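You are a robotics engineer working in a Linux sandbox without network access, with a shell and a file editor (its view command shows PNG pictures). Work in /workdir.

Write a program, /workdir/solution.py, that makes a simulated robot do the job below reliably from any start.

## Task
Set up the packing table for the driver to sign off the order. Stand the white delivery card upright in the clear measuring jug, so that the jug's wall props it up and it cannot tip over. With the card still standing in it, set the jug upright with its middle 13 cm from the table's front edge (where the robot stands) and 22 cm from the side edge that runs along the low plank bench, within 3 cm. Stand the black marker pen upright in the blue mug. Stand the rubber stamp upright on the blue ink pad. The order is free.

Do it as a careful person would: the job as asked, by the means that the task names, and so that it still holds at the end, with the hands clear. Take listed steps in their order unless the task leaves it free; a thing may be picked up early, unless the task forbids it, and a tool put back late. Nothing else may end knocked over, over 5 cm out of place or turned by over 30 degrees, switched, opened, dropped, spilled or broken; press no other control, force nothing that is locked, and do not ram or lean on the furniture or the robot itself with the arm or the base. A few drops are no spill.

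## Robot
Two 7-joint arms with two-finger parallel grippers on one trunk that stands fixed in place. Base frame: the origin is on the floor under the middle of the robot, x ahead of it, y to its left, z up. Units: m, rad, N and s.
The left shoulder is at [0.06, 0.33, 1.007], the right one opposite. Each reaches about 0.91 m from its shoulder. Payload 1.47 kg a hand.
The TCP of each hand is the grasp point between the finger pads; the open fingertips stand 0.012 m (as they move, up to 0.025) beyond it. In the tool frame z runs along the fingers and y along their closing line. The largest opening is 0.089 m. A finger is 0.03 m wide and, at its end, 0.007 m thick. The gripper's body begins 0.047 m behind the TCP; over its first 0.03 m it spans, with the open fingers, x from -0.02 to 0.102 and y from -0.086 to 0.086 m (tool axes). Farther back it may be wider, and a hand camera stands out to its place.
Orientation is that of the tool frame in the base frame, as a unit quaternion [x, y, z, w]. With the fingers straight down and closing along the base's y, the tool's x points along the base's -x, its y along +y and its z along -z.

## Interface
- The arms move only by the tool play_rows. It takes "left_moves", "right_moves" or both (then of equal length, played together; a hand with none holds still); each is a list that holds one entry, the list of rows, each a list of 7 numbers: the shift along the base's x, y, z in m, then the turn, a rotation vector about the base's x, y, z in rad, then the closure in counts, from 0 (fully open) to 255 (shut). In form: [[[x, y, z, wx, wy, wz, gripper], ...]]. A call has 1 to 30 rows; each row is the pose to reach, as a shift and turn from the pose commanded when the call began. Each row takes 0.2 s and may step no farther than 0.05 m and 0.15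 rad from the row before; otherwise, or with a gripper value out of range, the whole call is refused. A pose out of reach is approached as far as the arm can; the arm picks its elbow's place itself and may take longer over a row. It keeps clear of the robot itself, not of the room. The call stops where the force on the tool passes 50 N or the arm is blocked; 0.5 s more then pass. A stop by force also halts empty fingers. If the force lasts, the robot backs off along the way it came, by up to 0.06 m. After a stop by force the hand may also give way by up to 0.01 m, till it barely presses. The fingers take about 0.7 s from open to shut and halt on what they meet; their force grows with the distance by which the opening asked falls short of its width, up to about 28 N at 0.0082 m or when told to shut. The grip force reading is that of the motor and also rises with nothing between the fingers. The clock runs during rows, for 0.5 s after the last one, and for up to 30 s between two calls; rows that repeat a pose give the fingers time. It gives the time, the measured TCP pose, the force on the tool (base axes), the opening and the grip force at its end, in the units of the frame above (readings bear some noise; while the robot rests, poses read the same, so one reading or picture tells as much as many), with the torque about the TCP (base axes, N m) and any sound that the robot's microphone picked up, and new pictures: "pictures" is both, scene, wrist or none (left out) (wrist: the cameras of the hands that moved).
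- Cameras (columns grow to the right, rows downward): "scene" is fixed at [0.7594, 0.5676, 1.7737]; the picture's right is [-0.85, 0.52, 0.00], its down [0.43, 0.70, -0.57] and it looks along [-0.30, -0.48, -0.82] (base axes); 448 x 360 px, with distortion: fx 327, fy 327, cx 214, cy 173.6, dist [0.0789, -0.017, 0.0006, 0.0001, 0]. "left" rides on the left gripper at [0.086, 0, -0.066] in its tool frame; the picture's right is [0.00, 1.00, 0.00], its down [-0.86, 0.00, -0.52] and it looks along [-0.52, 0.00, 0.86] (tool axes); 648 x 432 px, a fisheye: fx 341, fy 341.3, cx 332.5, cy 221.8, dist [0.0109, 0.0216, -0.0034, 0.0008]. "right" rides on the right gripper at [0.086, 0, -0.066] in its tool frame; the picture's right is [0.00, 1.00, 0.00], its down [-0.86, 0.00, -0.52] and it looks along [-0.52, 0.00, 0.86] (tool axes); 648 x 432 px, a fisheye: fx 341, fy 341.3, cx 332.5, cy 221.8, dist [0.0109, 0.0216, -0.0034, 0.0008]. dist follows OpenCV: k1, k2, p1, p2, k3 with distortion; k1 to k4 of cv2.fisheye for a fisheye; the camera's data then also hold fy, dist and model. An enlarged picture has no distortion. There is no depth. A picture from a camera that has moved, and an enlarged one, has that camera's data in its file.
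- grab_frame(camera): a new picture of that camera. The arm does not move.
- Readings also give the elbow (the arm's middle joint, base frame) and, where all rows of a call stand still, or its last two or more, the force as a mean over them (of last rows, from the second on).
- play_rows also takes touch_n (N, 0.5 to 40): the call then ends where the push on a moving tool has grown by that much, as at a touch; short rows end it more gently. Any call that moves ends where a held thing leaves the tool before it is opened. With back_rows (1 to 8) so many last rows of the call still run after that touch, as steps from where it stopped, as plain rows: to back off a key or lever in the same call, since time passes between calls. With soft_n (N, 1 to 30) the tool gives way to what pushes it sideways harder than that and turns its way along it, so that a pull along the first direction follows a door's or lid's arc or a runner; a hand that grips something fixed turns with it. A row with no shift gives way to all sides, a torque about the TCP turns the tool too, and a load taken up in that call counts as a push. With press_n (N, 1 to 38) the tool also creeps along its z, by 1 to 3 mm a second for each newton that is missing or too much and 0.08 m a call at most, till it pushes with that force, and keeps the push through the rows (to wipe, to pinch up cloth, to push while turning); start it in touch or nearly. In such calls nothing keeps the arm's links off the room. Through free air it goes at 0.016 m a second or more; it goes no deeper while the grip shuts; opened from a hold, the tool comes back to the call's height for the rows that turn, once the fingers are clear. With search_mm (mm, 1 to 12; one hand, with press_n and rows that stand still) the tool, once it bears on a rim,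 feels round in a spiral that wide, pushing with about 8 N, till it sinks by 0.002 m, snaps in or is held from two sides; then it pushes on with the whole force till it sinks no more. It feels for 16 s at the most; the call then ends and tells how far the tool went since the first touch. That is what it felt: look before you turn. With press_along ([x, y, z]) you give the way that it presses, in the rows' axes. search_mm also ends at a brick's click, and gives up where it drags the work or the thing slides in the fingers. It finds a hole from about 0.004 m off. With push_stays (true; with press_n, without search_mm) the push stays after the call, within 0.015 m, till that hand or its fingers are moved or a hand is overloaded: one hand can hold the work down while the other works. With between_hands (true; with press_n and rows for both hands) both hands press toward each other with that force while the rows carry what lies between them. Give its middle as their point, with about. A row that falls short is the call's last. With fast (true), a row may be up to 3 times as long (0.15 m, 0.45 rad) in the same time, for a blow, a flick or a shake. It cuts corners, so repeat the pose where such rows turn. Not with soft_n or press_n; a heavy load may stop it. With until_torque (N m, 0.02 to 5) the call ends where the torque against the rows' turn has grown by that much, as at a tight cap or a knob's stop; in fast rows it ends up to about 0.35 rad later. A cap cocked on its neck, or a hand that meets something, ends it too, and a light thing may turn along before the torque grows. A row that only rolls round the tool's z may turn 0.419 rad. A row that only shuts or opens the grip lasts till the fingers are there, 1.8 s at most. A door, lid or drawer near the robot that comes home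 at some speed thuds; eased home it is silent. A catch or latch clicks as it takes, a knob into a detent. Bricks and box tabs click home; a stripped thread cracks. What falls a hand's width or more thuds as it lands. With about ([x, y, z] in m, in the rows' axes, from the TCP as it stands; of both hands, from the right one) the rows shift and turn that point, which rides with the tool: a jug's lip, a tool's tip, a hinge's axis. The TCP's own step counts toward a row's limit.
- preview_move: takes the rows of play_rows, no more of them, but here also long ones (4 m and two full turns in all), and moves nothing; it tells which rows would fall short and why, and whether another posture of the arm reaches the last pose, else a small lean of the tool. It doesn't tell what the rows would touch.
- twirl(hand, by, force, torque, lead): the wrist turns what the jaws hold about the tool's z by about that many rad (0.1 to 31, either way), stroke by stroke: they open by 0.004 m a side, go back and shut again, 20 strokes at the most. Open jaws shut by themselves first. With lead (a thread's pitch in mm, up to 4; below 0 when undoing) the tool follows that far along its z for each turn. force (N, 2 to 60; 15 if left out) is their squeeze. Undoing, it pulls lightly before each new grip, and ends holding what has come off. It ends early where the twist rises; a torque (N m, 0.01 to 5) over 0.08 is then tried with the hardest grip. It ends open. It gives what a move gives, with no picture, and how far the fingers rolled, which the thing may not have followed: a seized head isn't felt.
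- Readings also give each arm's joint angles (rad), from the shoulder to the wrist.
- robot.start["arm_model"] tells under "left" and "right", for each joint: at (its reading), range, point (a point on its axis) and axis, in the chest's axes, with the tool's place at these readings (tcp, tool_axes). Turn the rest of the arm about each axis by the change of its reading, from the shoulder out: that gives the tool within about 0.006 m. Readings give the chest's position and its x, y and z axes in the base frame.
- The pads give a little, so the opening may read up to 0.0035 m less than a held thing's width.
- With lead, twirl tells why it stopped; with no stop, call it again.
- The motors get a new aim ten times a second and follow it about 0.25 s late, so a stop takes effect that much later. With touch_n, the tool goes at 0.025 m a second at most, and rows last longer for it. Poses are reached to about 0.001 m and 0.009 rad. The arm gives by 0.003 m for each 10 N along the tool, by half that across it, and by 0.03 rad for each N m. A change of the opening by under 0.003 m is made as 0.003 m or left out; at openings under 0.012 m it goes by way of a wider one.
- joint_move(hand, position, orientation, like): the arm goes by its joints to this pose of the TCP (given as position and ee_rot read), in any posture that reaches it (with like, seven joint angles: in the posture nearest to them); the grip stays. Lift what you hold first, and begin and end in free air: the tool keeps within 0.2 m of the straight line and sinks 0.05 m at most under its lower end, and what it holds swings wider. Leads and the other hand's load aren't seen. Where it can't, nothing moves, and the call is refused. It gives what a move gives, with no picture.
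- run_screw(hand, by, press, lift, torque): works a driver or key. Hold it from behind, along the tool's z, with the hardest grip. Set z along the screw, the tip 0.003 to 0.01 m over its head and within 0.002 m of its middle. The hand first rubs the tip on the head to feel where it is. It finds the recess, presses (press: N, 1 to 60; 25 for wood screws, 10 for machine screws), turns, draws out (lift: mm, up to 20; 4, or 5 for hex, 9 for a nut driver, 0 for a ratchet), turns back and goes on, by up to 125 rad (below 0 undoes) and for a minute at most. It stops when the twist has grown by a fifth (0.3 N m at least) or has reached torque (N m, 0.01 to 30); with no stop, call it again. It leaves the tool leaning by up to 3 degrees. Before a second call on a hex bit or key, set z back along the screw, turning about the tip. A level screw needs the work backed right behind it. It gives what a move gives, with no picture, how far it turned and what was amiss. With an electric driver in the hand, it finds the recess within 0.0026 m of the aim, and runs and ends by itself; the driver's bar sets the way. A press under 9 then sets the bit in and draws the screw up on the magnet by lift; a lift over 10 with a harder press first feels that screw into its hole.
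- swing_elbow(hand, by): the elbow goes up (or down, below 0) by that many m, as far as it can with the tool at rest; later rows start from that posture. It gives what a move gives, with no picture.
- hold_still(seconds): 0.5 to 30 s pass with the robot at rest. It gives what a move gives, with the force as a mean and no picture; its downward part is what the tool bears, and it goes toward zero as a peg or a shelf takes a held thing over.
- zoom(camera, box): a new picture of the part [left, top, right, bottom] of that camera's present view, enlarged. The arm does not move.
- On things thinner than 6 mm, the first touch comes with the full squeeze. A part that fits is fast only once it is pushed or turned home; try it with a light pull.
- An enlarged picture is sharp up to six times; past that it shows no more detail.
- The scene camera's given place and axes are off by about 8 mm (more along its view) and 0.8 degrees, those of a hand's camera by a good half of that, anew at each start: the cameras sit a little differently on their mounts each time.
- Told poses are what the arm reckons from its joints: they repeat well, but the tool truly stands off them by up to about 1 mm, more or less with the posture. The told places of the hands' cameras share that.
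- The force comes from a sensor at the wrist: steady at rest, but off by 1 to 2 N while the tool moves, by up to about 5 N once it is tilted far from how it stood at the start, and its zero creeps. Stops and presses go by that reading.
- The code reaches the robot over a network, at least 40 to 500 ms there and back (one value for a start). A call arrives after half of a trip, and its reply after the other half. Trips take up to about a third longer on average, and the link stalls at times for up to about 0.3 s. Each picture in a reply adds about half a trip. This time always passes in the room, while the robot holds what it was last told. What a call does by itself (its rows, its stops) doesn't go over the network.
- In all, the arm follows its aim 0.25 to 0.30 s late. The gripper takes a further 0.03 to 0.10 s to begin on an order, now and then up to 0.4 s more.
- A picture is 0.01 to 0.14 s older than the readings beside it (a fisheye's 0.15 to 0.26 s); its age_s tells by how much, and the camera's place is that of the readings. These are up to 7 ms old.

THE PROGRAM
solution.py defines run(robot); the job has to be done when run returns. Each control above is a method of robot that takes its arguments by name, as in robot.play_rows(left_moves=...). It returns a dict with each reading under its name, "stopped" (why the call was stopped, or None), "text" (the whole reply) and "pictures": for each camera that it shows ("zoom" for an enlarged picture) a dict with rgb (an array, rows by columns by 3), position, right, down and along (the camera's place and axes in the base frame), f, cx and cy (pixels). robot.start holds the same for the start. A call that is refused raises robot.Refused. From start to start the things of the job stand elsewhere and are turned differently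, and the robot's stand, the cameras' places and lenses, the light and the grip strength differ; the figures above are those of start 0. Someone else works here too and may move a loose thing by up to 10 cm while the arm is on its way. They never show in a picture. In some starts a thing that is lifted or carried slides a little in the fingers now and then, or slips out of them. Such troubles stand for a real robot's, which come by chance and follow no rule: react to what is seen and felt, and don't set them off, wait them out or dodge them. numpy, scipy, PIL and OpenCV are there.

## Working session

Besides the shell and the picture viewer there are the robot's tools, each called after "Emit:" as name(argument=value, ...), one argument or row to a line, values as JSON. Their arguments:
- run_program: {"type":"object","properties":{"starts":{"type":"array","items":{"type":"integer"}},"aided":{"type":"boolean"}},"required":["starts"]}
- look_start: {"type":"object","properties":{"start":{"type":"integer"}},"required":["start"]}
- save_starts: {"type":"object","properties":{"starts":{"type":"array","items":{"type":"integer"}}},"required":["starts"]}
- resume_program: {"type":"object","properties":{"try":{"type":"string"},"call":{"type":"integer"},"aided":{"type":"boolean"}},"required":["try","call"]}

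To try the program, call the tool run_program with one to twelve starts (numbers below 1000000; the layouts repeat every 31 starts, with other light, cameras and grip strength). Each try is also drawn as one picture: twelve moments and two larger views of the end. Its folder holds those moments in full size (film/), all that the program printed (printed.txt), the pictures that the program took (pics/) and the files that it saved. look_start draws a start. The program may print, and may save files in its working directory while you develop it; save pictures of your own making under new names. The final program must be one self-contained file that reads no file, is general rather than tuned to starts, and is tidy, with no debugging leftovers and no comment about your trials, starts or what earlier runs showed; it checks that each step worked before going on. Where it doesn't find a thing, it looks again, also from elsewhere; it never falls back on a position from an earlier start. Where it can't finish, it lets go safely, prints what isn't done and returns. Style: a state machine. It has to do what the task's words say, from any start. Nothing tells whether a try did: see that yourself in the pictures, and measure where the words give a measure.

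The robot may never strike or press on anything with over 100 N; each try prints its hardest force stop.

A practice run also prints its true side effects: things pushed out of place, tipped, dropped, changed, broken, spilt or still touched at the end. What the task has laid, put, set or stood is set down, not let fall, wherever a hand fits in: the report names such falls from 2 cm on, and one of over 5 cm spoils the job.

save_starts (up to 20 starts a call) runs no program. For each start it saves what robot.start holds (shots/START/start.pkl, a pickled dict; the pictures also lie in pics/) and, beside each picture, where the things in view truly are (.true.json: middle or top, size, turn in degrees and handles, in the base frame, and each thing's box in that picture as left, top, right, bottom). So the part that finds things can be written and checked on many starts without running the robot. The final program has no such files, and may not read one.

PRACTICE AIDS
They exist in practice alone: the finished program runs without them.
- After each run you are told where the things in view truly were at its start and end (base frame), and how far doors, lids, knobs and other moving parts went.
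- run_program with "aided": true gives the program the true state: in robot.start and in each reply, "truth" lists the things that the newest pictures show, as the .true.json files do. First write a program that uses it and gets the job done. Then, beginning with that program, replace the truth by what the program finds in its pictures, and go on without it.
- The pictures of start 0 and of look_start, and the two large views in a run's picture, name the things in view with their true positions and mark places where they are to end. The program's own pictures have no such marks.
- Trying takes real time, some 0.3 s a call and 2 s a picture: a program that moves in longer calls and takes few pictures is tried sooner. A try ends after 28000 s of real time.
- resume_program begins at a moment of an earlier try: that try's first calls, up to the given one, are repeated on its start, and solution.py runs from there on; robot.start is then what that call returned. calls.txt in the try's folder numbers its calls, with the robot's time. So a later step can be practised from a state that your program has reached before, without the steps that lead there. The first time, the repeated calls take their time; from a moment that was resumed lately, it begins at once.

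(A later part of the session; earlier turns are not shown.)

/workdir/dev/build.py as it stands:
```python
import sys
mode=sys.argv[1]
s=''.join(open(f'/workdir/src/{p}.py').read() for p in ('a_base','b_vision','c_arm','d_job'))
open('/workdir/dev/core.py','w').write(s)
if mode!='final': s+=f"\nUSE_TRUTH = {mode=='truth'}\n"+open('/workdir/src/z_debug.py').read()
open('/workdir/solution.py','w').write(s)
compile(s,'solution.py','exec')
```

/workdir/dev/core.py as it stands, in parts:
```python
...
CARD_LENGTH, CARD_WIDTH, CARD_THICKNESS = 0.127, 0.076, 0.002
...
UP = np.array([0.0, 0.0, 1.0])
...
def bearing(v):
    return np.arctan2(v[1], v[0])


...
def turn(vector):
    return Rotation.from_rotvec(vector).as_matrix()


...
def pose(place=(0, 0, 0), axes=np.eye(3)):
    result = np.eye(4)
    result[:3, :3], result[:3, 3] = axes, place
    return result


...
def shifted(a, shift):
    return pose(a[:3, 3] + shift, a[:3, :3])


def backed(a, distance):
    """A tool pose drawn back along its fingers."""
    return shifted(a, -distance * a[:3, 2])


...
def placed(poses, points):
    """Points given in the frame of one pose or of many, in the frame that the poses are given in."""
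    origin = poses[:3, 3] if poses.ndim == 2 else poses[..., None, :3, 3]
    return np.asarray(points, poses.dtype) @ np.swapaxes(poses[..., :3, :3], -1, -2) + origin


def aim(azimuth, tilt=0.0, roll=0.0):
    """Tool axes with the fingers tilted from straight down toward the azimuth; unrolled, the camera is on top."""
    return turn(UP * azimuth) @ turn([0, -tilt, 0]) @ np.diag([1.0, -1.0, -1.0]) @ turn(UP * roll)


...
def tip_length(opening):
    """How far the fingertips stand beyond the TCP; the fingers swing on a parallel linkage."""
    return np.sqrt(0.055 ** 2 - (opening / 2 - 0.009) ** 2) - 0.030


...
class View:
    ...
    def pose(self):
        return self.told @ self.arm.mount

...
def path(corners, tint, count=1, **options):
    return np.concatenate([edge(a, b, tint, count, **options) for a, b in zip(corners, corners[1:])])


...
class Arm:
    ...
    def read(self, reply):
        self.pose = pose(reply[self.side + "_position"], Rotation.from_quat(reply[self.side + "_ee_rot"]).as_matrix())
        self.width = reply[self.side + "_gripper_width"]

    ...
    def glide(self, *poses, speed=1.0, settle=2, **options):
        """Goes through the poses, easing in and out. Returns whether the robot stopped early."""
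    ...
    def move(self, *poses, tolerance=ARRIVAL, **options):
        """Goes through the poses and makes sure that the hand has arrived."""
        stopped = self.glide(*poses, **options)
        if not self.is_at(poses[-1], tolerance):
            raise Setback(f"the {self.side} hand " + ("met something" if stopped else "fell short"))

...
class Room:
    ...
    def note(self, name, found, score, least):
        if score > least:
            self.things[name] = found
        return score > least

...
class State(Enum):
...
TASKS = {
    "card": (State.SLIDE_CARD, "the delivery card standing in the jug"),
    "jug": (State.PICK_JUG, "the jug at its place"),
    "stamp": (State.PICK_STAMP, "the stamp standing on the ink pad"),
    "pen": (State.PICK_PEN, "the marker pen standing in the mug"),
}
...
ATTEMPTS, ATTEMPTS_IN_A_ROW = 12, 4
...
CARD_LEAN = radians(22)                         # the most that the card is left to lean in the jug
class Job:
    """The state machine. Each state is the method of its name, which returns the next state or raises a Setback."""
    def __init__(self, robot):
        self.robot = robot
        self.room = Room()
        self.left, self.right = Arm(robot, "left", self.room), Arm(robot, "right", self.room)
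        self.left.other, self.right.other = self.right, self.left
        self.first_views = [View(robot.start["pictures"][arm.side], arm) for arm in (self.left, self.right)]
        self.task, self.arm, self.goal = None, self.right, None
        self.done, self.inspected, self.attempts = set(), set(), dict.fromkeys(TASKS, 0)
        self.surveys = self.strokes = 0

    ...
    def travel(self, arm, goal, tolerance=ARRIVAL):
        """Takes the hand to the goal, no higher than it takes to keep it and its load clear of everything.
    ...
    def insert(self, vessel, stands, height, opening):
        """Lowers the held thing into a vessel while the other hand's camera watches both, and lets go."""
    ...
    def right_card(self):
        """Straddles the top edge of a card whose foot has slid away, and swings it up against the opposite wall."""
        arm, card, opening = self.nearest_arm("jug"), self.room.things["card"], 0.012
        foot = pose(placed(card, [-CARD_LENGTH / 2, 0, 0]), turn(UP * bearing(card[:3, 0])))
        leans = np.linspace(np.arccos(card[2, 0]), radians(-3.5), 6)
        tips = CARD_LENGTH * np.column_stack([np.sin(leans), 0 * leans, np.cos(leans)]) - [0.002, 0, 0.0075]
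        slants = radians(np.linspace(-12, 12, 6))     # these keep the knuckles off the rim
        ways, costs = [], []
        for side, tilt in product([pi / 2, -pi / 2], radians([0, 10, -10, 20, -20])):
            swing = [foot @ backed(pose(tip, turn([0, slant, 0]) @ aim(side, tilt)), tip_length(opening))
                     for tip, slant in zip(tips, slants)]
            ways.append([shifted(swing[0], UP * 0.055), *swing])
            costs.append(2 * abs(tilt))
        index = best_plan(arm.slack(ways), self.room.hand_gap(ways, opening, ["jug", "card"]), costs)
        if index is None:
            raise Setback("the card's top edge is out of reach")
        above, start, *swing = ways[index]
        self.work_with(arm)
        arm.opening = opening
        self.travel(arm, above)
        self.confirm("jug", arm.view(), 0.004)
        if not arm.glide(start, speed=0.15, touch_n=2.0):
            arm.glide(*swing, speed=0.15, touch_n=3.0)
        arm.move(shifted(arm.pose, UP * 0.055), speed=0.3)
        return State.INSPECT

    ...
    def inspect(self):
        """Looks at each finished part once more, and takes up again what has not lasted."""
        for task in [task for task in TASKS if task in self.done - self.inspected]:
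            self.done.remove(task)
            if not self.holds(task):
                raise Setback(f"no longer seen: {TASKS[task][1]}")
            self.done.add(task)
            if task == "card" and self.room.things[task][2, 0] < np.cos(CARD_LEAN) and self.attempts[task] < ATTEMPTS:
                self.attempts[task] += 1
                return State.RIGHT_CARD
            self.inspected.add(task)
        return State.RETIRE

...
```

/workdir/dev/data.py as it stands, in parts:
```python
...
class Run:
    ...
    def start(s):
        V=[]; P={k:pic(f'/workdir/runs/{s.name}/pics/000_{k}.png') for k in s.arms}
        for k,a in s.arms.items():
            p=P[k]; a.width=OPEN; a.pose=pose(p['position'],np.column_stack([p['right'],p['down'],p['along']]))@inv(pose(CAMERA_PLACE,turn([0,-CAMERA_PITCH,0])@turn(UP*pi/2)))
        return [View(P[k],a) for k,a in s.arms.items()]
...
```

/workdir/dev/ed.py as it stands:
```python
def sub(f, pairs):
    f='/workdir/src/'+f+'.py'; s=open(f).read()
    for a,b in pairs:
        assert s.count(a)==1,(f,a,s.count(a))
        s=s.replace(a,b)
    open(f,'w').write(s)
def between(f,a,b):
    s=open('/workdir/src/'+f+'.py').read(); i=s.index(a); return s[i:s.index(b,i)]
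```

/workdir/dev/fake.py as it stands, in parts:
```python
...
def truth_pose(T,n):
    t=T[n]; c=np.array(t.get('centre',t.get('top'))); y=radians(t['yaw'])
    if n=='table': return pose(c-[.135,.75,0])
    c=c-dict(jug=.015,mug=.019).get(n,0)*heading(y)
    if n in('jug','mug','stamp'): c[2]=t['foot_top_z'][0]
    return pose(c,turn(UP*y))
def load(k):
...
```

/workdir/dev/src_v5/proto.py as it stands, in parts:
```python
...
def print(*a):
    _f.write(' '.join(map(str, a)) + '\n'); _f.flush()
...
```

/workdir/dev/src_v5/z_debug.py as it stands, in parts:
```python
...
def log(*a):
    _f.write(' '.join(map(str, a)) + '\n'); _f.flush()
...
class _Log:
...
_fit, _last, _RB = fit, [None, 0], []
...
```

```bash
cd /workdir; grep -nE "right_card|find_inside|PRINT|\* card|\* jug" runs/042_start163/log.txt | cut -c1-210 | tail -90
```

```text
50:      * card [0.614, -0.313, 0.821] 169.0 0 [0.82, 0.822]
54:PRINT SLIDE_CARD: the card is no longer where it was
56:      * card [0.613, -0.321, 0.821] 170.0 0 [0.82, 0.822]
70:      * card [0.532, -0.254, 0.821] 169.0 0 [0.82, 0.822]
72:      * card [0.529, -0.253, 0.821] 169.0 0 [0.82, 0.822]
84:      * card [0.559, -0.253, 0.892] 169.0 0 [0.89, 0.893]
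87:      * card [0.596, -0.253, 0.892] 169.0 0 [0.89, 0.893]
90:      * card [0.638, -0.292, 1.05] 117.0 89 [0.996, 1.104]
92:      * card [0.667, -0.04, 1.053] -103.0 86 [0.987, 1.118]
100:      * card [0.664, -0.041, 1.054] -67.0 86 [0.99, 1.117]
102:      * card [0.664, -0.041, 1.004] -67.0 86 [0.941, 1.068]
107:      * card [0.664, -0.041, 0.9] -67.0 86 [0.837, 0.964]
109:      * card [0.664, -0.041, 0.887] -66.0 86 [0.824, 0.951]
111:      * card [0.665, -0.043, 0.887] -63.0 83 [0.824, 0.95]
113:      * card [0.67, -0.052, 0.885] -64.0 75 [0.824, 0.947]
125:   see find_inside card True s 0.64 err [0 0 1] yaw 1 up 0.26 0s
137:      * card [0.67, -0.052, 0.897] -65.0 75 [0.835, 0.958]
138:      * jug [0.659, -0.045, 0.904] -91.0 0 [0.831, 0.977]
140:      * card [0.637, -0.381, 0.884] -70.0 68 [0.824, 0.943]
141:      * jug [0.631, -0.38, 0.893] -91.0 0 [0.821, 0.966]
145:      * card [0.637, -0.39, 0.894] -70.0 67 [0.834, 0.953]
146:      * jug [0.631, -0.389, 0.903] -91.0 1 [0.83, 0.977]
148:      * card [0.637, -0.39, 0.883] -70.0 67 [0.824, 0.942]
149:      * jug [0.631, -0.389, 0.893] -91.0 1 [0.819, 0.966]
151:      * card [0.637, -0.389, 0.882] -69.0 68 [0.823, 0.942]
152:      * jug [0.631, -0.388, 0.892] -91.0 0 [0.82, 0.965]
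249:   see find_inside pen True s 0.72 err [ 0  1 -1] yaw 35 up 0.01 0s
261:   see find_inside card True s 0.88 err [ 1  0 -2] yaw 0 up 0.39 0s
262:   plan right_card 0 of 10 slack 1.06 gap 0.107 cost 0.00
263:153 401.7 r [0.6436, -0.4059, 1.0107] w 0.0124 F [0.3, 0.1, 0.4] J [-0.2, 0.3, 0.2, 1.5, -0.3, 1.2, -0.3] E 1.27/1.27 right_card/travel/move  
264:154 PIC right_card
266:155 404.9 r [0.644, -0.4051, 0.9772] w 0.0124 F [-0.1, 0.4, 1.2] J [-0.2, 0.3, 0.2, 1.6, -0.3, 1.1, -0.3] E 1.27/1.27 right_card stopped in row 8 (right hand): the force on the tool changed by as much as wa
267:      * card [0.637, -0.389, 0.882] -69.0 67 [0.823, 0.942]
268:156 407.4 r [0.6437, -0.4048, 1.0321] w 0.0124 F [0.1, 0.1, 0.3] J [-0.2, 0.3, 0.2, 1.5, -0.3, 1.3, -0.3] E 1.27/1.27 right_card/move  
279:   see find_inside card True s 0.88 err [ 1  0 -2] yaw 0 up 0.39 0s
280:   plan right_card 0 of 10 slack 1.06 gap 0.107 cost 0.00
281:166 435.9 r [0.6443, -0.4044, 1.0109] w 0.0116 F [0.2, 0.0, 0.5] J [-0.2, 0.3, 0.2, 1.5, -0.3, 1.2, -0.3] E 1.27/1.27 right_card/travel/move  
282:167 PIC right_card
284:168 439.0 r [0.6441, -0.4053, 0.9773] w 0.0116 F [0.3, 0.2, 0.8] J [-0.2, 0.3, 0.2, 1.6, -0.3, 1.1, -0.3] E 1.27/1.27 right_card stopped in row 8 (right hand): the force on the tool changed by as much as wa
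285:169 441.6 r [0.6438, -0.4061, 1.0322] w 0.0116 F [0.3, -0.2, 0.3] J [-0.2, 0.3, 0.2, 1.5, -0.3, 1.3, -0.3] E 1.27/1.27 right_card/move  
296:   see find_inside card True s 0.89 err [ 1  0 -1] yaw 1 up 0.40 0s
297:   plan right_card 0 of 10 slack 1.05 gap 0.107 cost 0.00
298:179 468.4 r [0.6451, -0.4062, 1.0108] w 0.0116 F [0.4, -0.1, 0.1] J [-0.2, 0.3, 0.2, 1.5, -0.3, 1.2, -0.3] E 1.27/1.27 right_card/travel/move  
299:180 PIC right_card
301:181 471.5 r [0.6444, -0.4056, 0.9775] w 0.0116 F [0.0, -0.1, 1.0] J [-0.2, 0.3, 0.2, 1.6, -0.3, 1.1, -0.3] E 1.27/1.27 right_card stopped in row 8 (right hand): the force on the tool changed by as much as w
302:182 474.1 r [0.6437, -0.4059, 1.0329] w 0.0116 F [0.4, -0.2, 0.2] J [-0.2, 0.3, 0.2, 1.5, -0.3, 1.3, -0.4] E 1.27/1.27 right_card/move  
313:   see find_inside card True s 0.89 err [ 0  0 -2] yaw 1 up 0.39 0s
314:   plan right_card 0 of 10 slack 1.05 gap 0.107 cost 0.00
315:192 500.9 r [0.6434, -0.4046, 1.0103] w 0.012 F [0.1, -0.3, 0.1] J [-0.2, 0.3, 0.2, 1.6, -0.3, 1.2, -0.3] E 1.27/1.27 right_card/travel/move  
316:193 PIC right_card
318:194 504.1 r [0.6442, -0.4059, 0.9779] w 0.012 F [0.0, 0.1, 1.1] J [-0.2, 0.3, 0.2, 1.6, -0.3, 1.1, -0.3] E 1.27/1.27 right_card stopped in row 8 (right hand): the force on the tool changed by as much as was
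319:195 506.7 r [0.6436, -0.4059, 1.033] w 0.012 F [0.2, 0.0, 0.2] J [-0.2, 0.3, 0.2, 1.5, -0.3, 1.3, -0.3] E 1.27/1.27 right_card/move  
330:   see find_inside card True s 0.89 err [ 1  0 -2] yaw 1 up 0.40 0s
331:   plan right_card 0 of 10 slack 1.05 gap 0.107 cost 0.00
332:205 534.0 r [0.644, -0.406, 1.0102] w 0.0116 F [0.2, 0.1, -0.1] J [-0.2, 0.3, 0.2, 1.5, -0.3, 1.2, -0.3] E 1.27/1.27 right_card/travel/move  
333:206 PIC right_card
335:207 537.1 r [0.645, -0.4059, 0.9779] w 0.0116 F [-0.1, 0.0, 0.8] J [-0.2, 0.3, 0.2, 1.6, -0.3, 1.1, -0.3] E 1.27/1.27 right_card stopped in row 8 (right hand): the force on the tool changed by as much as wa
336:208 539.7 r [0.6446, -0.4053, 1.0332] w 0.0116 F [0.3, -0.2, 0.4] J [-0.2, 0.3, 0.2, 1.5, -0.3, 1.3, -0.3] E 1.27/1.27 right_card/move  
347:   see find_inside card True s 0.89 err [ 0  0 -2] yaw 1 up 0.40 0s
348:   plan right_card 0 of 10 slack 1.05 gap 0.107 cost 0.00
349:218 566.6 r [0.6442, -0.4051, 1.0104] w 0.0116 F [0.2, 0.1, 0.2] J [-0.2, 0.3, 0.2, 1.5, -0.3, 1.2, -0.3] E 1.27/1.27 right_card/travel/move  
350:219 PIC right_card
352:220 569.7 r [0.6441, -0.4056, 0.9774] w 0.0116 F [0.0, 0.2, 1.2] J [-0.2, 0.3, 0.2, 1.6, -0.3, 1.1, -0.3] E 1.27/1.27 right_card stopped in row 8 (right hand): the force on the tool changed by as much as wa
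353:221 572.3 r [0.644, -0.4054, 1.0321] w 0.0116 F [0.4, 0.2, 0.2] J [-0.2, 0.3, 0.2, 1.5, -0.3, 1.3, -0.3] E 1.27/1.27 right_card/move  
364:   see find_inside card True s 0.89 err [ 1  0 -2] yaw 1 up 0.40 0s
365:   plan right_card 0 of 10 slack 1.05 gap 0.107 cost 0.00
366:231 599.4 r [0.6442, -0.4055, 1.0102] w 0.0116 F [0.6, -0.1, 0.6] J [-0.2, 0.3, 0.2, 1.6, -0.3, 1.2, -0.3] E 1.27/1.27 right_card/travel/move  
367:232 PIC right_card
369:233 602.5 r [0.645, -0.4062, 0.9777] w 0.0116 F [-0.2, 0.2, 1.1] J [-0.2, 0.3, 0.2, 1.6, -0.3, 1.1, -0.3] E 1.27/1.27 right_card stopped in row 8 (right hand): the force on the tool changed by as much as wa
370:234 605.1 r [0.6441, -0.4058, 1.033] w 0.0116 F [0.3, 0.0, 0.5] J [-0.2, 0.3, 0.2, 1.5, -0.3, 1.3, -0.3] E 1.27/1.27 right_card/move  
381:   see find_inside card True s 0.89 err [ 0  0 -2] yaw 1 up 0.40 0s
382:   plan right_card 0 of 10 slack 1.05 gap 0.107 cost 0.00
383:244 632.1 r [0.6445, -0.4069, 1.0099] w 0.0124 F [0.1, -0.2, 0.4] J [-0.2, 0.3, 0.2, 1.5, -0.3, 1.2, -0.3] E 1.27/1.27 right_card/travel/move  
384:245 PIC right_card
386:246 635.3 r [0.6445, -0.406, 0.9777] w 0.0124 F [0.5, 0.0, 0.8] J [-0.2, 0.3, 0.2, 1.6, -0.3, 1.1, -0.3] E 1.27/1.27 right_card stopped in row 8 (right hand): the force on the tool changed by as much as was
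387:247 637.8 r [0.6443, -0.4058, 1.0325] w 0.0124 F [0.5, -0.2, 0.4] J [-0.2, 0.3, 0.2, 1.5, -0.3, 1.3, -0.3] E 1.27/1.27 right_card/move  
398:   see find_inside card True s 0.89 err [ 1  0 -1] yaw 0 up 0.40 0s
399:   plan right_card 0 of 10 slack 1.06 gap 0.107 cost 0.00
400:257 664.9 r [0.644, -0.4053, 1.0107] w 0.0116 F [0.5, -0.4, 0.0] J [-0.2, 0.3, 0.2, 1.6, -0.3, 1.2, -0.3] E 1.27/1.27 right_card/travel/move  
401:258 PIC right_card
403:259 668.0 r [0.6443, -0.4054, 0.9773] w 0.0116 F [0.3, 0.2, 1.0] J [-0.3, 0.3, 0.2, 1.6, -0.3, 1.1, -0.3] E 1.27/1.27 right_card stopped in row 8 (right hand): the force on the tool changed by as much as wa
404:260 670.5 r [0.6445, -0.4053, 1.0321] w 0.0116 F [0.2, -0.1, 0.1] J [-0.2, 0.3, 0.2, 1.5, -0.3, 1.3, -0.3] E 1.27/1.27 right_card/move  
415:   see find_inside card True s 0.89 err [ 1  0 -2] yaw 1 up 0.40 0s
416:   plan right_card 0 of 10 slack 1.05 gap 0.107 cost 0.00
417:270 697.4 r [0.645, -0.4059, 1.0108] w 0.0116 F [0.8, -0.3, 0.6] J [-0.3, 0.3, 0.2, 1.5, -0.3, 1.2, -0.3] E 1.27/1.27 right_card/travel/move  
418:271 PIC right_card
420:272 700.6 r [0.6446, -0.4055, 0.9776] w 0.0116 F [-0.1, -0.2, 0.4] J [-0.3, 0.3, 0.2, 1.6, -0.3, 1.1, -0.3] E 1.27/1.27 right_card stopped in row 8 (right hand): the force on the tool changed by as much as 
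421:273 703.1 r [0.6447, -0.4054, 1.0325] w 0.012 F [0.2, 0.0, 0.2] J [-0.2, 0.3, 0.2, 1.5, -0.3, 1.3, -0.3] E 1.27/1.27 right_card/move  
432:   see find_inside card True s 0.89 err [ 1  0 -2] yaw 1 up 0.40 0s
453:   see find_inside pen True s 0.74 err [ 1  1 -2] yaw 56 up 0.01 0s
```

```bash
cd /workdir && for r in 160 168 163 165; do echo == $r; grep -E -A1 "PIC.*come_in" runs/042_start$r/log.txt | grep -v '^--' | cut -c1-150 | paste - - ; grep -E "plan come_in" runs/042_start$r/log.txt | cut -c1-60 | tr '\n' ';'; echo; done
```

```text
== 160
117 PIC pick_pen/take/come_in	   see find mug True s 0.89 err [-34  15   0] yaw 156 up 1.00 0s
131 PIC pick_pen/take/come_in	   see find mug True s 0.90 err [1 2 0] yaw 3 up 1.00 0s
   plan come_in 4 of 5 slack 0.87 gap 1.000 cost -1.00;   plan come_in 4 of 5 slack 0.64 gap 1.000 cost -1.00;   plan come_in 4 of 5 slack 0.93 gap 1.000 cost -1.00;   plan come_in 4 of 5 slack 0.40 gap 1.000 cost -1.00;   plan come_in 4 of 5 slack 1.15 gap 1.000 cost -1.00;   plan come_in 4 of 5 slack 1.05 gap 1.000 cost -1.00;   plan come_in 4 of 5 slack 1.09 gap 1.000 cost -1.00;   plan come_in 4 of 5 slack 0.18 gap 1.000 cost -1.00;
== 168
   plan come_in 4 of 5 slack 1.01 gap 1.000 cost -1.00;   plan come_in 4 of 5 slack 1.06 gap 1.000 cost -1.00;   plan come_in 4 of 5 slack 0.52 gap 1.000 cost -1.00;   plan come_in 4 of 5 slack 0.81 gap 1.000 cost -1.00;   plan come_in 4 of 5 slack 1.18 gap 1.000 cost -1.00;   plan come_in 4 of 5 slack 0.12 gap 1.000 cost -1.00;
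== 163
96 PIC pick_stamp/take/come_in	   see find mug True s 0.78 err [-23  24   0] yaw 128 up 1.00 0s
116 PIC pick_pen/take/come_in	   see find mug True s 0.83 err [6 3 0] yaw -2 up 1.00 0s
   plan come_in 4 of 5 slack 0.95 gap 1.000 cost -1.00;   plan come_in 4 of 5 slack 0.99 gap 1.000 cost -1.00;   plan come_in 4 of 5 slack 1.03 gap 1.000 cost -1.00;   plan come_in 4 of 5 slack 0.50 gap 1.000 cost -1.00;   plan come_in 4 of 5 slack 1.23 gap 1.000 cost -1.00;   plan come_in 4 of 5 slack 1.15 gap 1.000 cost -1.00;   plan come_in 4 of 5 slack 1.12 gap 1.000 cost -1.00;
== 165
127 PIC pick_pen/take/come_in	   see find mug True s 0.77 err [  1 -29  -1] yaw -179 up 1.00 0s
141 PIC pick_pen/take/come_in	   see find mug True s 0.75 err [ -4 -36  -1] yaw -178 up 1.00 0s
   plan come_in 4 of 5 slack 0.91 gap 1.000 cost -1.00;   plan come_in 4 of 5 slack 0.92 gap 1.000 cost -1.00;   plan come_in 4 of 5 slack 0.54 gap 1.000 cost -1.00;   plan come_in 4 of 5 slack 0.91 gap 1.000 cost -1.00;   plan come_in 4 of 5 slack 0.53 gap 1.000 cost -1.00;   plan come_in 4 of 5 slack 1.20 gap 1.000 cost -1.00;   plan come_in 4 of 5 slack 1.07 gap 1.000 cost -1.00;   plan come_in 4 of 5 slack 0.81 gap 1.000 cost -1.00;   plan come_in 4 of 5 slack 0.40 gap 1.000 cost -1.00;
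```

```bash
cd /workdir && cat dev/h.sh dev/h_right.py && python3 - <<'EOF'
import numpy as np
m=np.load('/workdir/runs/034_start160/mount.npy').round(5).tolist()
open('/workdir/dev/h_160b.py','w').write('''
def run(robot):
    robot.start['pictures'] = {k: robot.grab_frame(camera=k)['pictures'][k] for k in ('left', 'right')}
    rb = _Log(robot); _RB.append(rb); job = rb.job = Job(rb); room = job.room
    rb.note(robot.grab_frame(camera='scene'))
    job.left.mount, job.right.mount = np.array(%r)
    room.table = truth_pose({'table': dict(top=[.585, .1, .82], yaw=-90)}, 'table')
    room.things = {k: truth_pose(rb.T, k) for k in ('mug', 'pen', 'pad', 'stamp')}
    job.done = {'card', 'jug', 'stamp'}; job.inspected = set(job.done)
    seek = job.seek; left = [2]
    def stub(*a):
        left[0] -= 1
        return True if left[0] >= 0 else seek(*a)
    job.seek = stub
    job.find_table = lambda: State.CHOOSE
    job.run()
    log('END', {n: (t.get('centre', t.get('top')), t.get('yaw'), t.get('tilt')) for n, t in rb.T.items()})
''' % (m,))
EOF
bash dev/h.sh h_160b.py ''
```

```text
#!/bin/bash
# h.sh harness "args"
cd /workdir; python3 dev/build.py debug >/dev/null; sed "s/@ARGS@/$2/g" dev/$1 >> solution.py

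def run(robot):
    robot.start['pictures'] = {k: robot.grab_frame(camera=k)['pictures'][k] for k in ('left', 'right')}
    rb = _Log(robot); _RB.append(rb); job = rb.job = Job(rb)
    job.room.table = truth_pose({'table': dict(top=@ARGS@, yaw=-90)}, 'table')
    for a in (job.left, job.right): a.opening = a.width
    def survey():
        job.right.move(shifted(job.right.pose, [-.03, 0, .08]))
        above = job.sweep()
        calibrate(above, job.room.table); calibrate(above, job.room.table)
        for name in ('pad', 'stamp', 'mug', 'pen', 'jug'): job.room.find(name, above)
        job.done = {'card', 'jug'}; job.attempts.update(stamp=99, pen=99, card=1)
        return State.INSPECT
    job.survey = survey
    job.run()
    log('END', {n: (t.get('centre', t.get('top')), t.get('yaw'), t.get('tilt'), t.get('foot_top_z')) for n, t in rb.T.items() if n in ('card', 'jug')})
```

Emit:
resume_program(
  try="034_start160",
  call=118,
  aided=true,
)

```text
start 160: the program ran to its end; ended at 441 s after 51 calls; force stops 0; side effects: none; picture: runs/043_start160/film.png
truly, at the start (base frame, m): delivery card middle [0.537, -0.306, 0.821], turned -134.0 degrees; measuring jug middle [0.592, -0.04, 0.892], turned -90.0 degrees; packing table front top [0.585, 0.1, 0.82], turned -90.0 degrees; marker pen middle [0.49, 0.09, 0.829], turned -74.0 degrees; mug middle [0.598, 0.116, 0.867], turned -11.0 degrees; rubber stamp middle [0.535, 0.414, 0.859], turned 19.0 degrees; ink pad top [0.602, 0.267, 0.834], turned 90.0 degrees
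truly, at the end (base frame, m): delivery card middle [0.597, -0.442, 0.885], turned -44.0 degrees; measuring jug middle [0.581, -0.44, 0.892], turned -89.0 degrees; packing table front top [0.585, 0.1, 0.82], turned -90.0 degrees; marker pen middle [0.575, 0.03, 0.894], turned 113.0 degrees; mug middle [0.585, 0.046, 0.867], turned -7.0 degrees; rubber stamp middle [0.602, 0.268, 0.873], turned 91.0 degrees; ink pad top [0.602, 0.267, 0.834], turned 90.0 degrees; ink pad middle [0.566, 0.267, 0.828], turned 90.0 degrees
truly, parts that move: green stapler cover turns from 4 (shut) to 125 (open) degrees: 4.5 at the start, 4.5 to 4.5 on the way, 4.5 at the end; green stapler magazine turns from 14 (shut) to 0 (open) degrees: 14 at the start, 14 to 14 on the way, 14 at the end; black stapler magazine turns from 14 (shut) to 0 (open) degrees: 14 at the start, 14 to 14 on the way, 14 at the end; staple drawer slides from 0 (shut) to 300 (open) mm: 0 at the start, 0 to 0 on the way, 0 at the end; black stapler cover turns from 4 (shut) to 125 (open) degrees: 4.5 at the start, 4.5 to 4.5 on the way, 4.5 at the end; label drawer slides from 0 (shut) to 300 (open) mm: 0 at the start, 0 to 0 on the way, 0 at the end
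PICK_PEN: the mug has been moved
```

```bash
cd /workdir; python3 - <<'EOF'
import json, numpy as np
L=[json.loads(l) for l in open('/workdir/runs/042_start163/views.jsonl')]
d=[x for x in L if x['call']==154][0]
np.set_printoptions(precision=4,suppress=True)
print(np.array(d['things']['card']),np.array(d['things']['jug']),d['truth']['jug'],d['truth']['card'],np.array(d['arms']['right']['pose']),sep='\n')
open('/workdir/dev/h_163.py','w').write('''
def run(robot):
    robot.start['pictures'] = {k: robot.grab_frame(camera=k)['pictures'][k] for k in ('left', 'right')}
    rb = _Log(robot); _RB.append(rb); job = rb.job = Job(rb); room = job.room
    rb.note(robot.grab_frame(camera='scene'))
    job.left.mount, job.right.mount = np.array(%r)
    room.table = np.array(%r)
    room.things = {k: np.array(v) for k, v in %r.items()}
    arm, card = job.right, room.things['card']
    foot = pose(placed(card, [-CARD_LENGTH / 2, 0, 0]), turn(UP * bearing(card[:3, 0])))
    lean = np.arccos(card[2, 0])
    for opening, inset, slant, side in @ARGS@:
        tip = CARD_LENGTH * np.array([np.sin(lean), 0, np.cos(lean)]) - [inset, -side, 0.0075]
        start = foot @ backed(pose(tip, turn([0, radians(slant), 0]) @ aim(pi / 2)), tip_length(opening))
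        arm.opening = opening
        job.travel(arm, shifted(start, UP * .055))
        stopped = arm.glide(start, speed=0.15, touch_n=2.0)
        print(opening, inset, slant, side, 'stopped', stopped, 'short %%.4f' %% (arm.pose[2, 3] - start[2, 3]), rb.T['jug']['centre'], rb.T['card']['centre'])
        if (opening, inset, slant, side) == (@ARGS@)[0]: robot.zoom(camera='right', box=[232, 200, 432, 400])
        arm.move(shifted(arm.pose, UP * 0.055), speed=0.3)
''' % ([d['arms'][k]['mount'] for k in('left','right')], d['table'], d['things']))
EOF
bash dev/h.sh h_163.py '[(.012,.002,-12,0),(.012,.004,-12,0),(.008,.002,-12,0),(.012,.002,-18,0),(.012,.002,-6,0),(.012,.002,-12,.004),(.012,.002,-12,-.004),(.008,.002,-18,0)]'; grep -n "^15[0-3] " runs/042_start163/log.txt | cut -c1-120
```

```text
[[ 0.1434  0.9294 -0.3402  0.6376]
 [-0.3657  0.3692  0.8544 -0.3889]
 [ 0.9196  0.0019  0.3928  0.88  ]
 [ 0.      0.      0.      1.    ]]
[[-0.0239  0.9997  0.      0.6311]
 [-0.9997 -0.0239  0.     -0.3748]
 [ 0.      0.      1.      0.8198]
 [ 0.      0.      0.      1.    ]]
{'name': 'measuring jug', 'centre': [0.631, -0.388, 0.892], 'size': [0.173, 0.12, 0.145], 'yaw': -91.0, 'tilt': 0, 'foot_top_z': [0.82, 0.965], 'handles': [[0.63, -0.469, 0.9]]}
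{'name': 'delivery card', 'centre': [0.637, -0.389, 0.882], 'size': [0.127, 0.076, 0.002], 'yaw': -69.0, 'tilt': 68, 'foot_top_z': [0.823, 0.942]}
[[ 0.9309  0.3579  0.0733  0.6436]
 [ 0.3653 -0.9103 -0.1947 -0.4059]
 [-0.0029  0.208  -0.9781  1.0107]
 [ 0.      0.      0.      1.    ]]
258:150 394.7 r [0.4975, -0.2406, 1.0222] w 0.0888 F [0.4, -0.3, 0.1] J [0.2, -0.1, 0.4, 2.3, -1.1, 1.3, 2.0] E 1.30/1.3
259:151 396.4 r [0.5052, -0.222, 1.0328] w 0.0888 F [0.1, 0.3, 0.6] J [0.3, -0.1, 0.4, 2.3, -1.1, 1.3, 2.1] E 1.30/1.30 
260:152 PIC inspect/holds
263:153 401.7 r [0.6436, -0.4059, 1.0107] w 0.0124 F [0.3, 0.1, 0.4] J [-0.2, 0.3, 0.2, 1.5, -0.3, 1.2, -0.3] E 1.27/1.2
```

Emit:
resume_program(
  try="042_start163",
  call=152,
  aided=true,
)

```text
start 163: the program ran to its end; ended at 468 s after 28 calls; force stops 0; side effects: none; picture: runs/044_start163/film.png
truly, at the start (base frame, m): delivery card middle [0.603, -0.302, 0.821], turned 133.0 degrees; measuring jug middle [0.659, -0.045, 0.892], turned -90.0 degrees; packing table front top [0.635, 0.15, 0.82], turned -90.0 degrees; marker pen middle [0.527, 0.132, 0.829], turned -114.0 degrees; mug middle [0.669, 0.192, 0.867], turned -21.0 degrees; rubber stamp middle [0.637, 0.33, 0.859], turned 78.0 degrees; ink pad top [0.636, 0.479, 0.834], turned 82.0 degrees
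truly, at the end (base frame, m): delivery card middle [0.637, -0.388, 0.881], turned -71.0 degrees; measuring jug middle [0.633, -0.392, 0.892], turned -92.0 degrees; packing table front top [0.635, 0.15, 0.82], turned -90.0 degrees; marker pen middle [0.657, 0.189, 0.895], turned -49.0 degrees; mug middle [0.669, 0.192, 0.867], turned -21.0 degrees; rubber stamp middle [0.638, 0.479, 0.873], turned 80.0 degrees; ink pad top [0.636, 0.479, 0.834], turned 82.0 degrees; green stapler magazine middle [0.815, -0.25, 0.834], turned to 14.0 degrees (shut 14.0, open 0.0); green stapler cover middle [0.806, -0.232, 0.833], turned to 4.5 degrees (shut 4.0, open 125.0); labelled bun bag middle [0.888, -0.472, 0.856], turned -120.0 degrees; green stapler middle [0.824, -0.253, 0.834], turned -136.0 degrees; labelled bun bag middle [0.988, -0.405, 0.948], turned 5.0 degrees; labelled bun bag middle [0.981, -0.329, 0.907], turned 7.0 degrees; paper label middle [0.782, -0.102, 0.82], its own corners [[0.77, -0.135, 0.82], [0.8, -0.131, 0.82], [0.794, -0.07, 0.82], [0.764, -0.073, 0.82]], 100% lying open; labelled bun bag middle [0.993, -0.354, 0.851], turned 3.0 degrees; black stapler middle [0.878, -0.134, 0.834], turned -49.0 degrees
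truly, parts that move: green stapler cover turns from 4 (shut) to 125 (open) degrees: 4.5 at the start, 4.5 to 4.5 on the way, 4.5 at the end; green stapler magazine turns from 14 (shut) to 0 (open) degrees: 14 at the start, 14 to 14 on the way, 14 at the end; black stapler magazine turns from 14 (shut) to 0 (open) degrees: 14 at the start, 14 to 14 on the way, 14 at the end; staple drawer slides from 0 (shut) to 300 (open) mm: 0 at the start, 0 to 0 on the way, 0 at the end; label drawer slides from 0 (shut) to 300 (open) mm: 0 at the start, 0 to 0 on the way, 0 at the end; black stapler cover turns from 4 (shut) to 125 (open) degrees: 4.5 at the start, 4.5 to 4.5 on the way, 4.5 at the end
0.012 0.002 -12 0 stopped False short -0.0004 [0.632, -0.39, 0.893] [0.637, -0.39, 0.883]
0.012 0.004 -12 0 stopped False short 0.0001 [0.632, -0.39, 0.892] [0.637, -0.39, 0.882]
0.008 0.002 -12 0 stopped False short -0.0004 [0.632, -0.39, 0.892] [0.637, -0.39, 0.882]
0.012 0.002 -18 0 stopped False short 0.0004 [0.632, -0.39, 0.892] [0.637, -0.39, 0.882]
0.012 0.002 -6 0 stopped False short -0.0007 [0.632, -0.391, 0.893] [0.637, -0.39, 0.882]
0.012 0.002 -12 0.004 stopped False short -0.0003 [0.633, -0.392, 0.892] [0.638, -0.39, 0.882]
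0.012 0.002 -12 -0.004 stopped False short -0.0006 [0.633, -0.392, 0.892] [0.637, -0.39, 0.882]
0.008 0.002 -18 0 stopped True short 0.0065 [0.633, -0.392, 0.892] [0.637, -0.389, 0.881]
```

```bash
cd /workdir && python3 - <<'EOF'
import sys; sys.path.insert(0,'/workdir/dev')
from ed import *
sub('d_job',[("- [0.002, 0, 0.0075]","- [0.003, 0, 0.0075]"),
("        if not arm.glide(start, speed=0.15, touch_n=2.0):","        if not arm.glide(start, speed=0.15, touch_n=3.0):"),
("self.surveys = self.strokes = 0","self.surveys = self.strokes = self.rightings = 0"),
("""            if task == "card" and self.room.things[task][2, 0] < np.cos(CARD_LEAN) and self.attempts[task] < ATTEMPTS:
                self.attempts[task] += 1
""","""            slumped = task == "card" and self.room.things[task][2, 0] < np.cos(CARD_LEAN)
            if slumped and self.rightings < ATTEMPTS_IN_A_ROW:
                self.rightings += 1
""")])
s=open('/workdir/dev/h_163.py').read()
s=s[:s.index("    arm, card = job.right")]+"""    job.done = set(TASKS); job.inspected = {'stamp', 'pen'}
    job.find_table = lambda: State.RIGHT_CARD
    job.run()
    print('END', rb.T['card'], rb.T['jug']['centre'], job.rightings)
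"""
open('/workdir/dev/h_163b.py','w').write(s)
EOF
bash dev/h.sh h_163b.py ''
```

```text
(no output)
```

Emit:
resume_program(
  try="042_start163",
  call=152,
  aided=true,
)

```text
start 163: the program ran to its end; ended at 446 s after 20 calls; force stops 0; side effects: none; picture: runs/045_start163/film.png
truly, at the start (base frame, m): delivery card middle [0.603, -0.302, 0.821], turned 133.0 degrees; measuring jug middle [0.659, -0.045, 0.892], turned -90.0 degrees; packing table front top [0.635, 0.15, 0.82], turned -90.0 degrees; marker pen middle [0.527, 0.132, 0.829], turned -114.0 degrees; mug middle [0.669, 0.192, 0.867], turned -21.0 degrees; rubber stamp middle [0.637, 0.33, 0.859], turned 78.0 degrees; ink pad top [0.636, 0.479, 0.834], turned 82.0 degrees
truly, at the end (base frame, m): delivery card middle [0.623, -0.351, 0.886], turned 114.0 degrees; measuring jug middle [0.631, -0.388, 0.892], turned -91.0 degrees; packing table front top [0.635, 0.15, 0.82], turned -90.0 degrees; marker pen middle [0.657, 0.189, 0.895], turned -49.0 degrees; mug middle [0.669, 0.192, 0.867], turned -21.0 degrees; rubber stamp middle [0.638, 0.479, 0.873], turned 80.0 degrees; ink pad top [0.636, 0.479, 0.834], turned 82.0 degrees; ink pad middle [0.6, 0.484, 0.828], turned 82.0 degrees
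truly, parts that move: green stapler cover turns from 4 (shut) to 125 (open) degrees: 4.5 at the start, 4.5 to 4.5 on the way, 4.5 at the end; green stapler magazine turns from 14 (shut) to 0 (open) degrees: 14 at the start, 14 to 14 on the way, 14 at the end; staple drawer slides from 0 (shut) to 300 (open) mm: 0 at the start, 0 to 0 on the way, 0 at the end; black stapler magazine turns from 14 (shut) to 0 (open) degrees: 14 at the start, 14 to 14 on the way, 14 at the end
END {'name': 'delivery card', 'centre': [0.623, -0.351, 0.886], 'size': [0.127, 0.076, 0.002], 'yaw': 114.0, 'tilt': 105, 'foot_top_z': [0.824, 0.947]} [0.631, -0.388, 0.892] 0
```

```bash
cd /workdir && python3 dev/build.py final && cp solution.py dev/final_v6.py && rm -rf dev/src_v6 && cp -r src dev/src_v6 && awk 'length>120{print FILENAME": "FNR" too long"}' solution.py; python3 - <<'EOF'
import ast,re
s=open('/workdir/solution.py').read(); t=ast.parse(s)
names=[n.name for n in ast.walk(t) if isinstance(n,(ast.FunctionDef,ast.ClassDef))]
for n in t.body:
    if isinstance(n,ast.Assign):
        names+=[x.id for tg in n.targets for x in ast.walk(tg) if isinstance(x,ast.Name)]
    if isinstance(n,(ast.Import,ast.ImportFrom)): names+=[a.asname or a.name for a in n.names]
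print('used once:',[n for n in set(names) if len(re.findall(r'\b%s\b'%n,s))<2 and n.upper() not in s], len(s.split('\n')),'lines')
print([l for l in s.split('\n') if re.search(r'truth|debug|open\(|trial|start \d',l)])
EOF
diff dev/final_v5.py solution.py | head -170
```

```text
used once: [] 1418 lines
[]
137c137
<                          lattice([-0.02, y + 0.04, z - 0.085], [0.02, y + 0.04, z - 0.058])])
---
>                          lattice([-0.02, y + 0.045, z - 0.085], [0.02, y + 0.045, z - 0.058])])
335a336
>     "mug's body": mug_outline()[:2],
619,627c620,624
<     def find_table(self, views):
<         """Fits the front edge and the edge along the bench. Returns whether they were seen."""
<         if self.table is None:
<             x, y = lattice([0.3, -0.85], [0.75, -0.35], 0.02).T[..., None]
<             guesses = pose(UP * TABLE_HEIGHT) @ planar(x, y, np.linspace(-0.15, 0.15, 9))
<         else:
<             guesses = self.table @ planar(*lattice([-0.04, -0.04], [0.04, 0.04], 0.01).T, 0)
<         table, score = fit("table", views, guesses, 0.012)
<         if score > 0.5:
---
>     def find_table(self, views, least):
>         """Searches for the front edge and the edge along the bench. Returns whether they were seen."""
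>         x, y = lattice([0.3, -0.85], [0.75, -0.35], 0.02).T[..., None]
>         table, score = fit("table", views, pose(UP * TABLE_HEIGHT) @ planar(x, y, np.linspace(-0.15, 0.15, 9)), 0.012)
>         if score > least:
629c626
<         return score > 0.5
---
>         return score > least
649c646
<         finds = [fit(name, views, grounds @ rest, reach) for rest in RESTS[name]]
---
>         finds = [fit("mug's body" if name == "mug" else name, views, grounds @ rest, reach) for rest in RESTS[name]]
662a660,666
>     def has_moved(self, name, view):
>         """Whether the picture shows a thing away from where it was; if so, it is taken to be there."""
>         before = self.things[name]
>         if self.find(name, [view], before[:3, 3]) and apart(before, self.things[name])[0] < 0.012:
>             self.things[name] = before
>         return self.things[name] is not before
> 
761a766
> NEIGHBOURHOOD = 0.2                             # a vessel this near to the hand's goal may get in its way
779c784
<         self.surveys = self.strokes = 0
---
>         self.surveys = self.strokes = self.rightings = 0
931a937,960
>     def come_in(self, arm, approach, goal):
>         """Brings the empty hand in on a goal with a light touch.
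> 
>         Near a vessel it first stops above the rim, looks whether the mug still stands where it did, and comes
>         straight down from there.
>         """
>         room = self.room
>         near = [name for name in ("jug", "mug")
>                 if name in room.things and norm(room.things[name][:2, 3] - goal[:2, 3]) < NEIGHBOURHOOD]
>         tips = placed(approach, hand_points(arm.opening)[0])[:, 2].min() - room.table[2, 3]
>         lifts = np.linspace(0, max([0] + [PRISMS[name][0][3] + 0.015 - tips for name in near]), 5)
>         ways = np.array([line(shifted(approach, UP * lift), approach, 3) for lift in lifts])
>         above = ways[best_plan(arm.slack(ways), np.ones(5), -np.linspace(0, 1, 5)) or 0, 0]
>         self.travel(arm, above)
>         try:
>             if "mug" in near and room.has_moved("mug", arm.view()):
>                 raise Setback("the mug has been moved")
>             arm.move(approach, goal, speed=0.3, touch_n=3.0)
>         except Setback:
>             arm.glide(above, speed=0.5)
>             for name in near:
>                 self.seek(name)
>             raise
> 
933c962
<         """Comes in on the grasp with a light touch, looks once more and closes the fingers."""
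---
>         """Comes in on the grasp, looks once more and closes the fingers."""
936,937c965
<         self.travel(arm, approach)
<         arm.move(grasp, speed=0.3, touch_n=3.0)
---
>         self.come_in(arm, approach, grasp)
973c1001
<         """Finds the table in the first pictures, or else in further ones from elsewhere."""
---
>         """Finds the table roughly in the first pictures, or else in further ones from elsewhere."""
976c1004
<             if room.find_table(views):
---
>             if room.find_table(views, 0.4):
980c1008
<         if not room.find_table(views):
---
>         if not room.find_table(views, 0.4):
985c1013
<         """Tunes the cameras on the table's top and finds the things."""
---
>         """Tunes the cameras on the table's top, measures its edges from close by and finds the things."""
990c1018
<         views = self.sweep()
---
>         presumed, views = room.table, self.sweep(0.2 * (self.surveys - 1))
992,993c1020,1022
<             calibrate(self.first_views + views, room.table)
<         room.find_table(views)
---
>             calibrate(self.first_views + views, presumed)
>         if not room.find_table(views, 0.6) or apart(presumed, room.table)[0] > 0.05:
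>             raise Setback("the table's edges are not where they seemed to be")
1031,1032c1060
<         self.travel(arm, shifted(start, UP * 0.05))
<         arm.move(shifted(start, UP * 0.008), speed=0.3, touch_n=3.0)
---
>         self.come_in(arm, shifted(start, UP * 0.05), shifted(start, UP * 0.008))
1084c1112
<             for goal, cost in self.card_stands(arm, inv(local)):
---
>             for goal, cost in self.card_stands(arm, inv(local), [0]):
1094,1095c1122,1124
<     def card_stands(self, arm, hold):
<         """Tool poses that stand the held card in the jug, just off its middle and leaning outward, with costs."""
---
>     def card_stands(self, arm, hold, skews=(0, -0.07, 0.07)):
>         """Tool poses that stand the held card in the jug, just off its middle and leaning outward, with costs. The
>         card may come down a little on one corner, which makes up for a turn between the pads."""
1098c1127
<         for swing, side in product(radians(np.arange(-75, 76, 15)), [1, -1]):
---
>         for swing, side, skew in product(radians(np.arange(-75, 76, 15)), [1, -1], skews):
1100,1101c1129,1130
<             goals = [lean @ pose(axes=turn(flip)) @ inv(hold) for flip in ([0, 0, pi], [0, pi, 0])]
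<             yield max(goals, key=lambda goal: goal[:3, 2] @ heading(outward + swing)), 0.2 * abs(swing)
---
>             goals = [lean @ planar(0, 0, skew) @ pose(axes=turn(flip)) @ inv(hold) for flip in ([0, 0, pi], [0, pi, 0])]
>             yield max(goals, key=lambda goal: goal[:3, 2] @ heading(outward + swing)), 0.2 * abs(swing) + 8 * abs(skew)
1172c1201
<         tips = CARD_LENGTH * np.column_stack([np.sin(leans), 0 * leans, np.cos(leans)]) - [0.002, 0, 0.0075]
---
>         tips = CARD_LENGTH * np.column_stack([np.sin(leans), 0 * leans, np.cos(leans)]) - [0.003, 0, 0.0075]
1188c1217
<         if not arm.glide(start, speed=0.15, touch_n=2.0):
---
>         if not arm.glide(start, speed=0.15, touch_n=3.0):
1367,1368c1396,1398
<             if task == "card" and self.room.things[task][2, 0] < np.cos(CARD_LEAN) and self.attempts[task] < ATTEMPTS:
<                 self.attempts[task] += 1
---
>             slumped = task == "card" and self.room.things[task][2, 0] < np.cos(CARD_LEAN)
>             if slumped and self.rightings < ATTEMPTS_IN_A_ROW:
>                 self.rightings += 1
```

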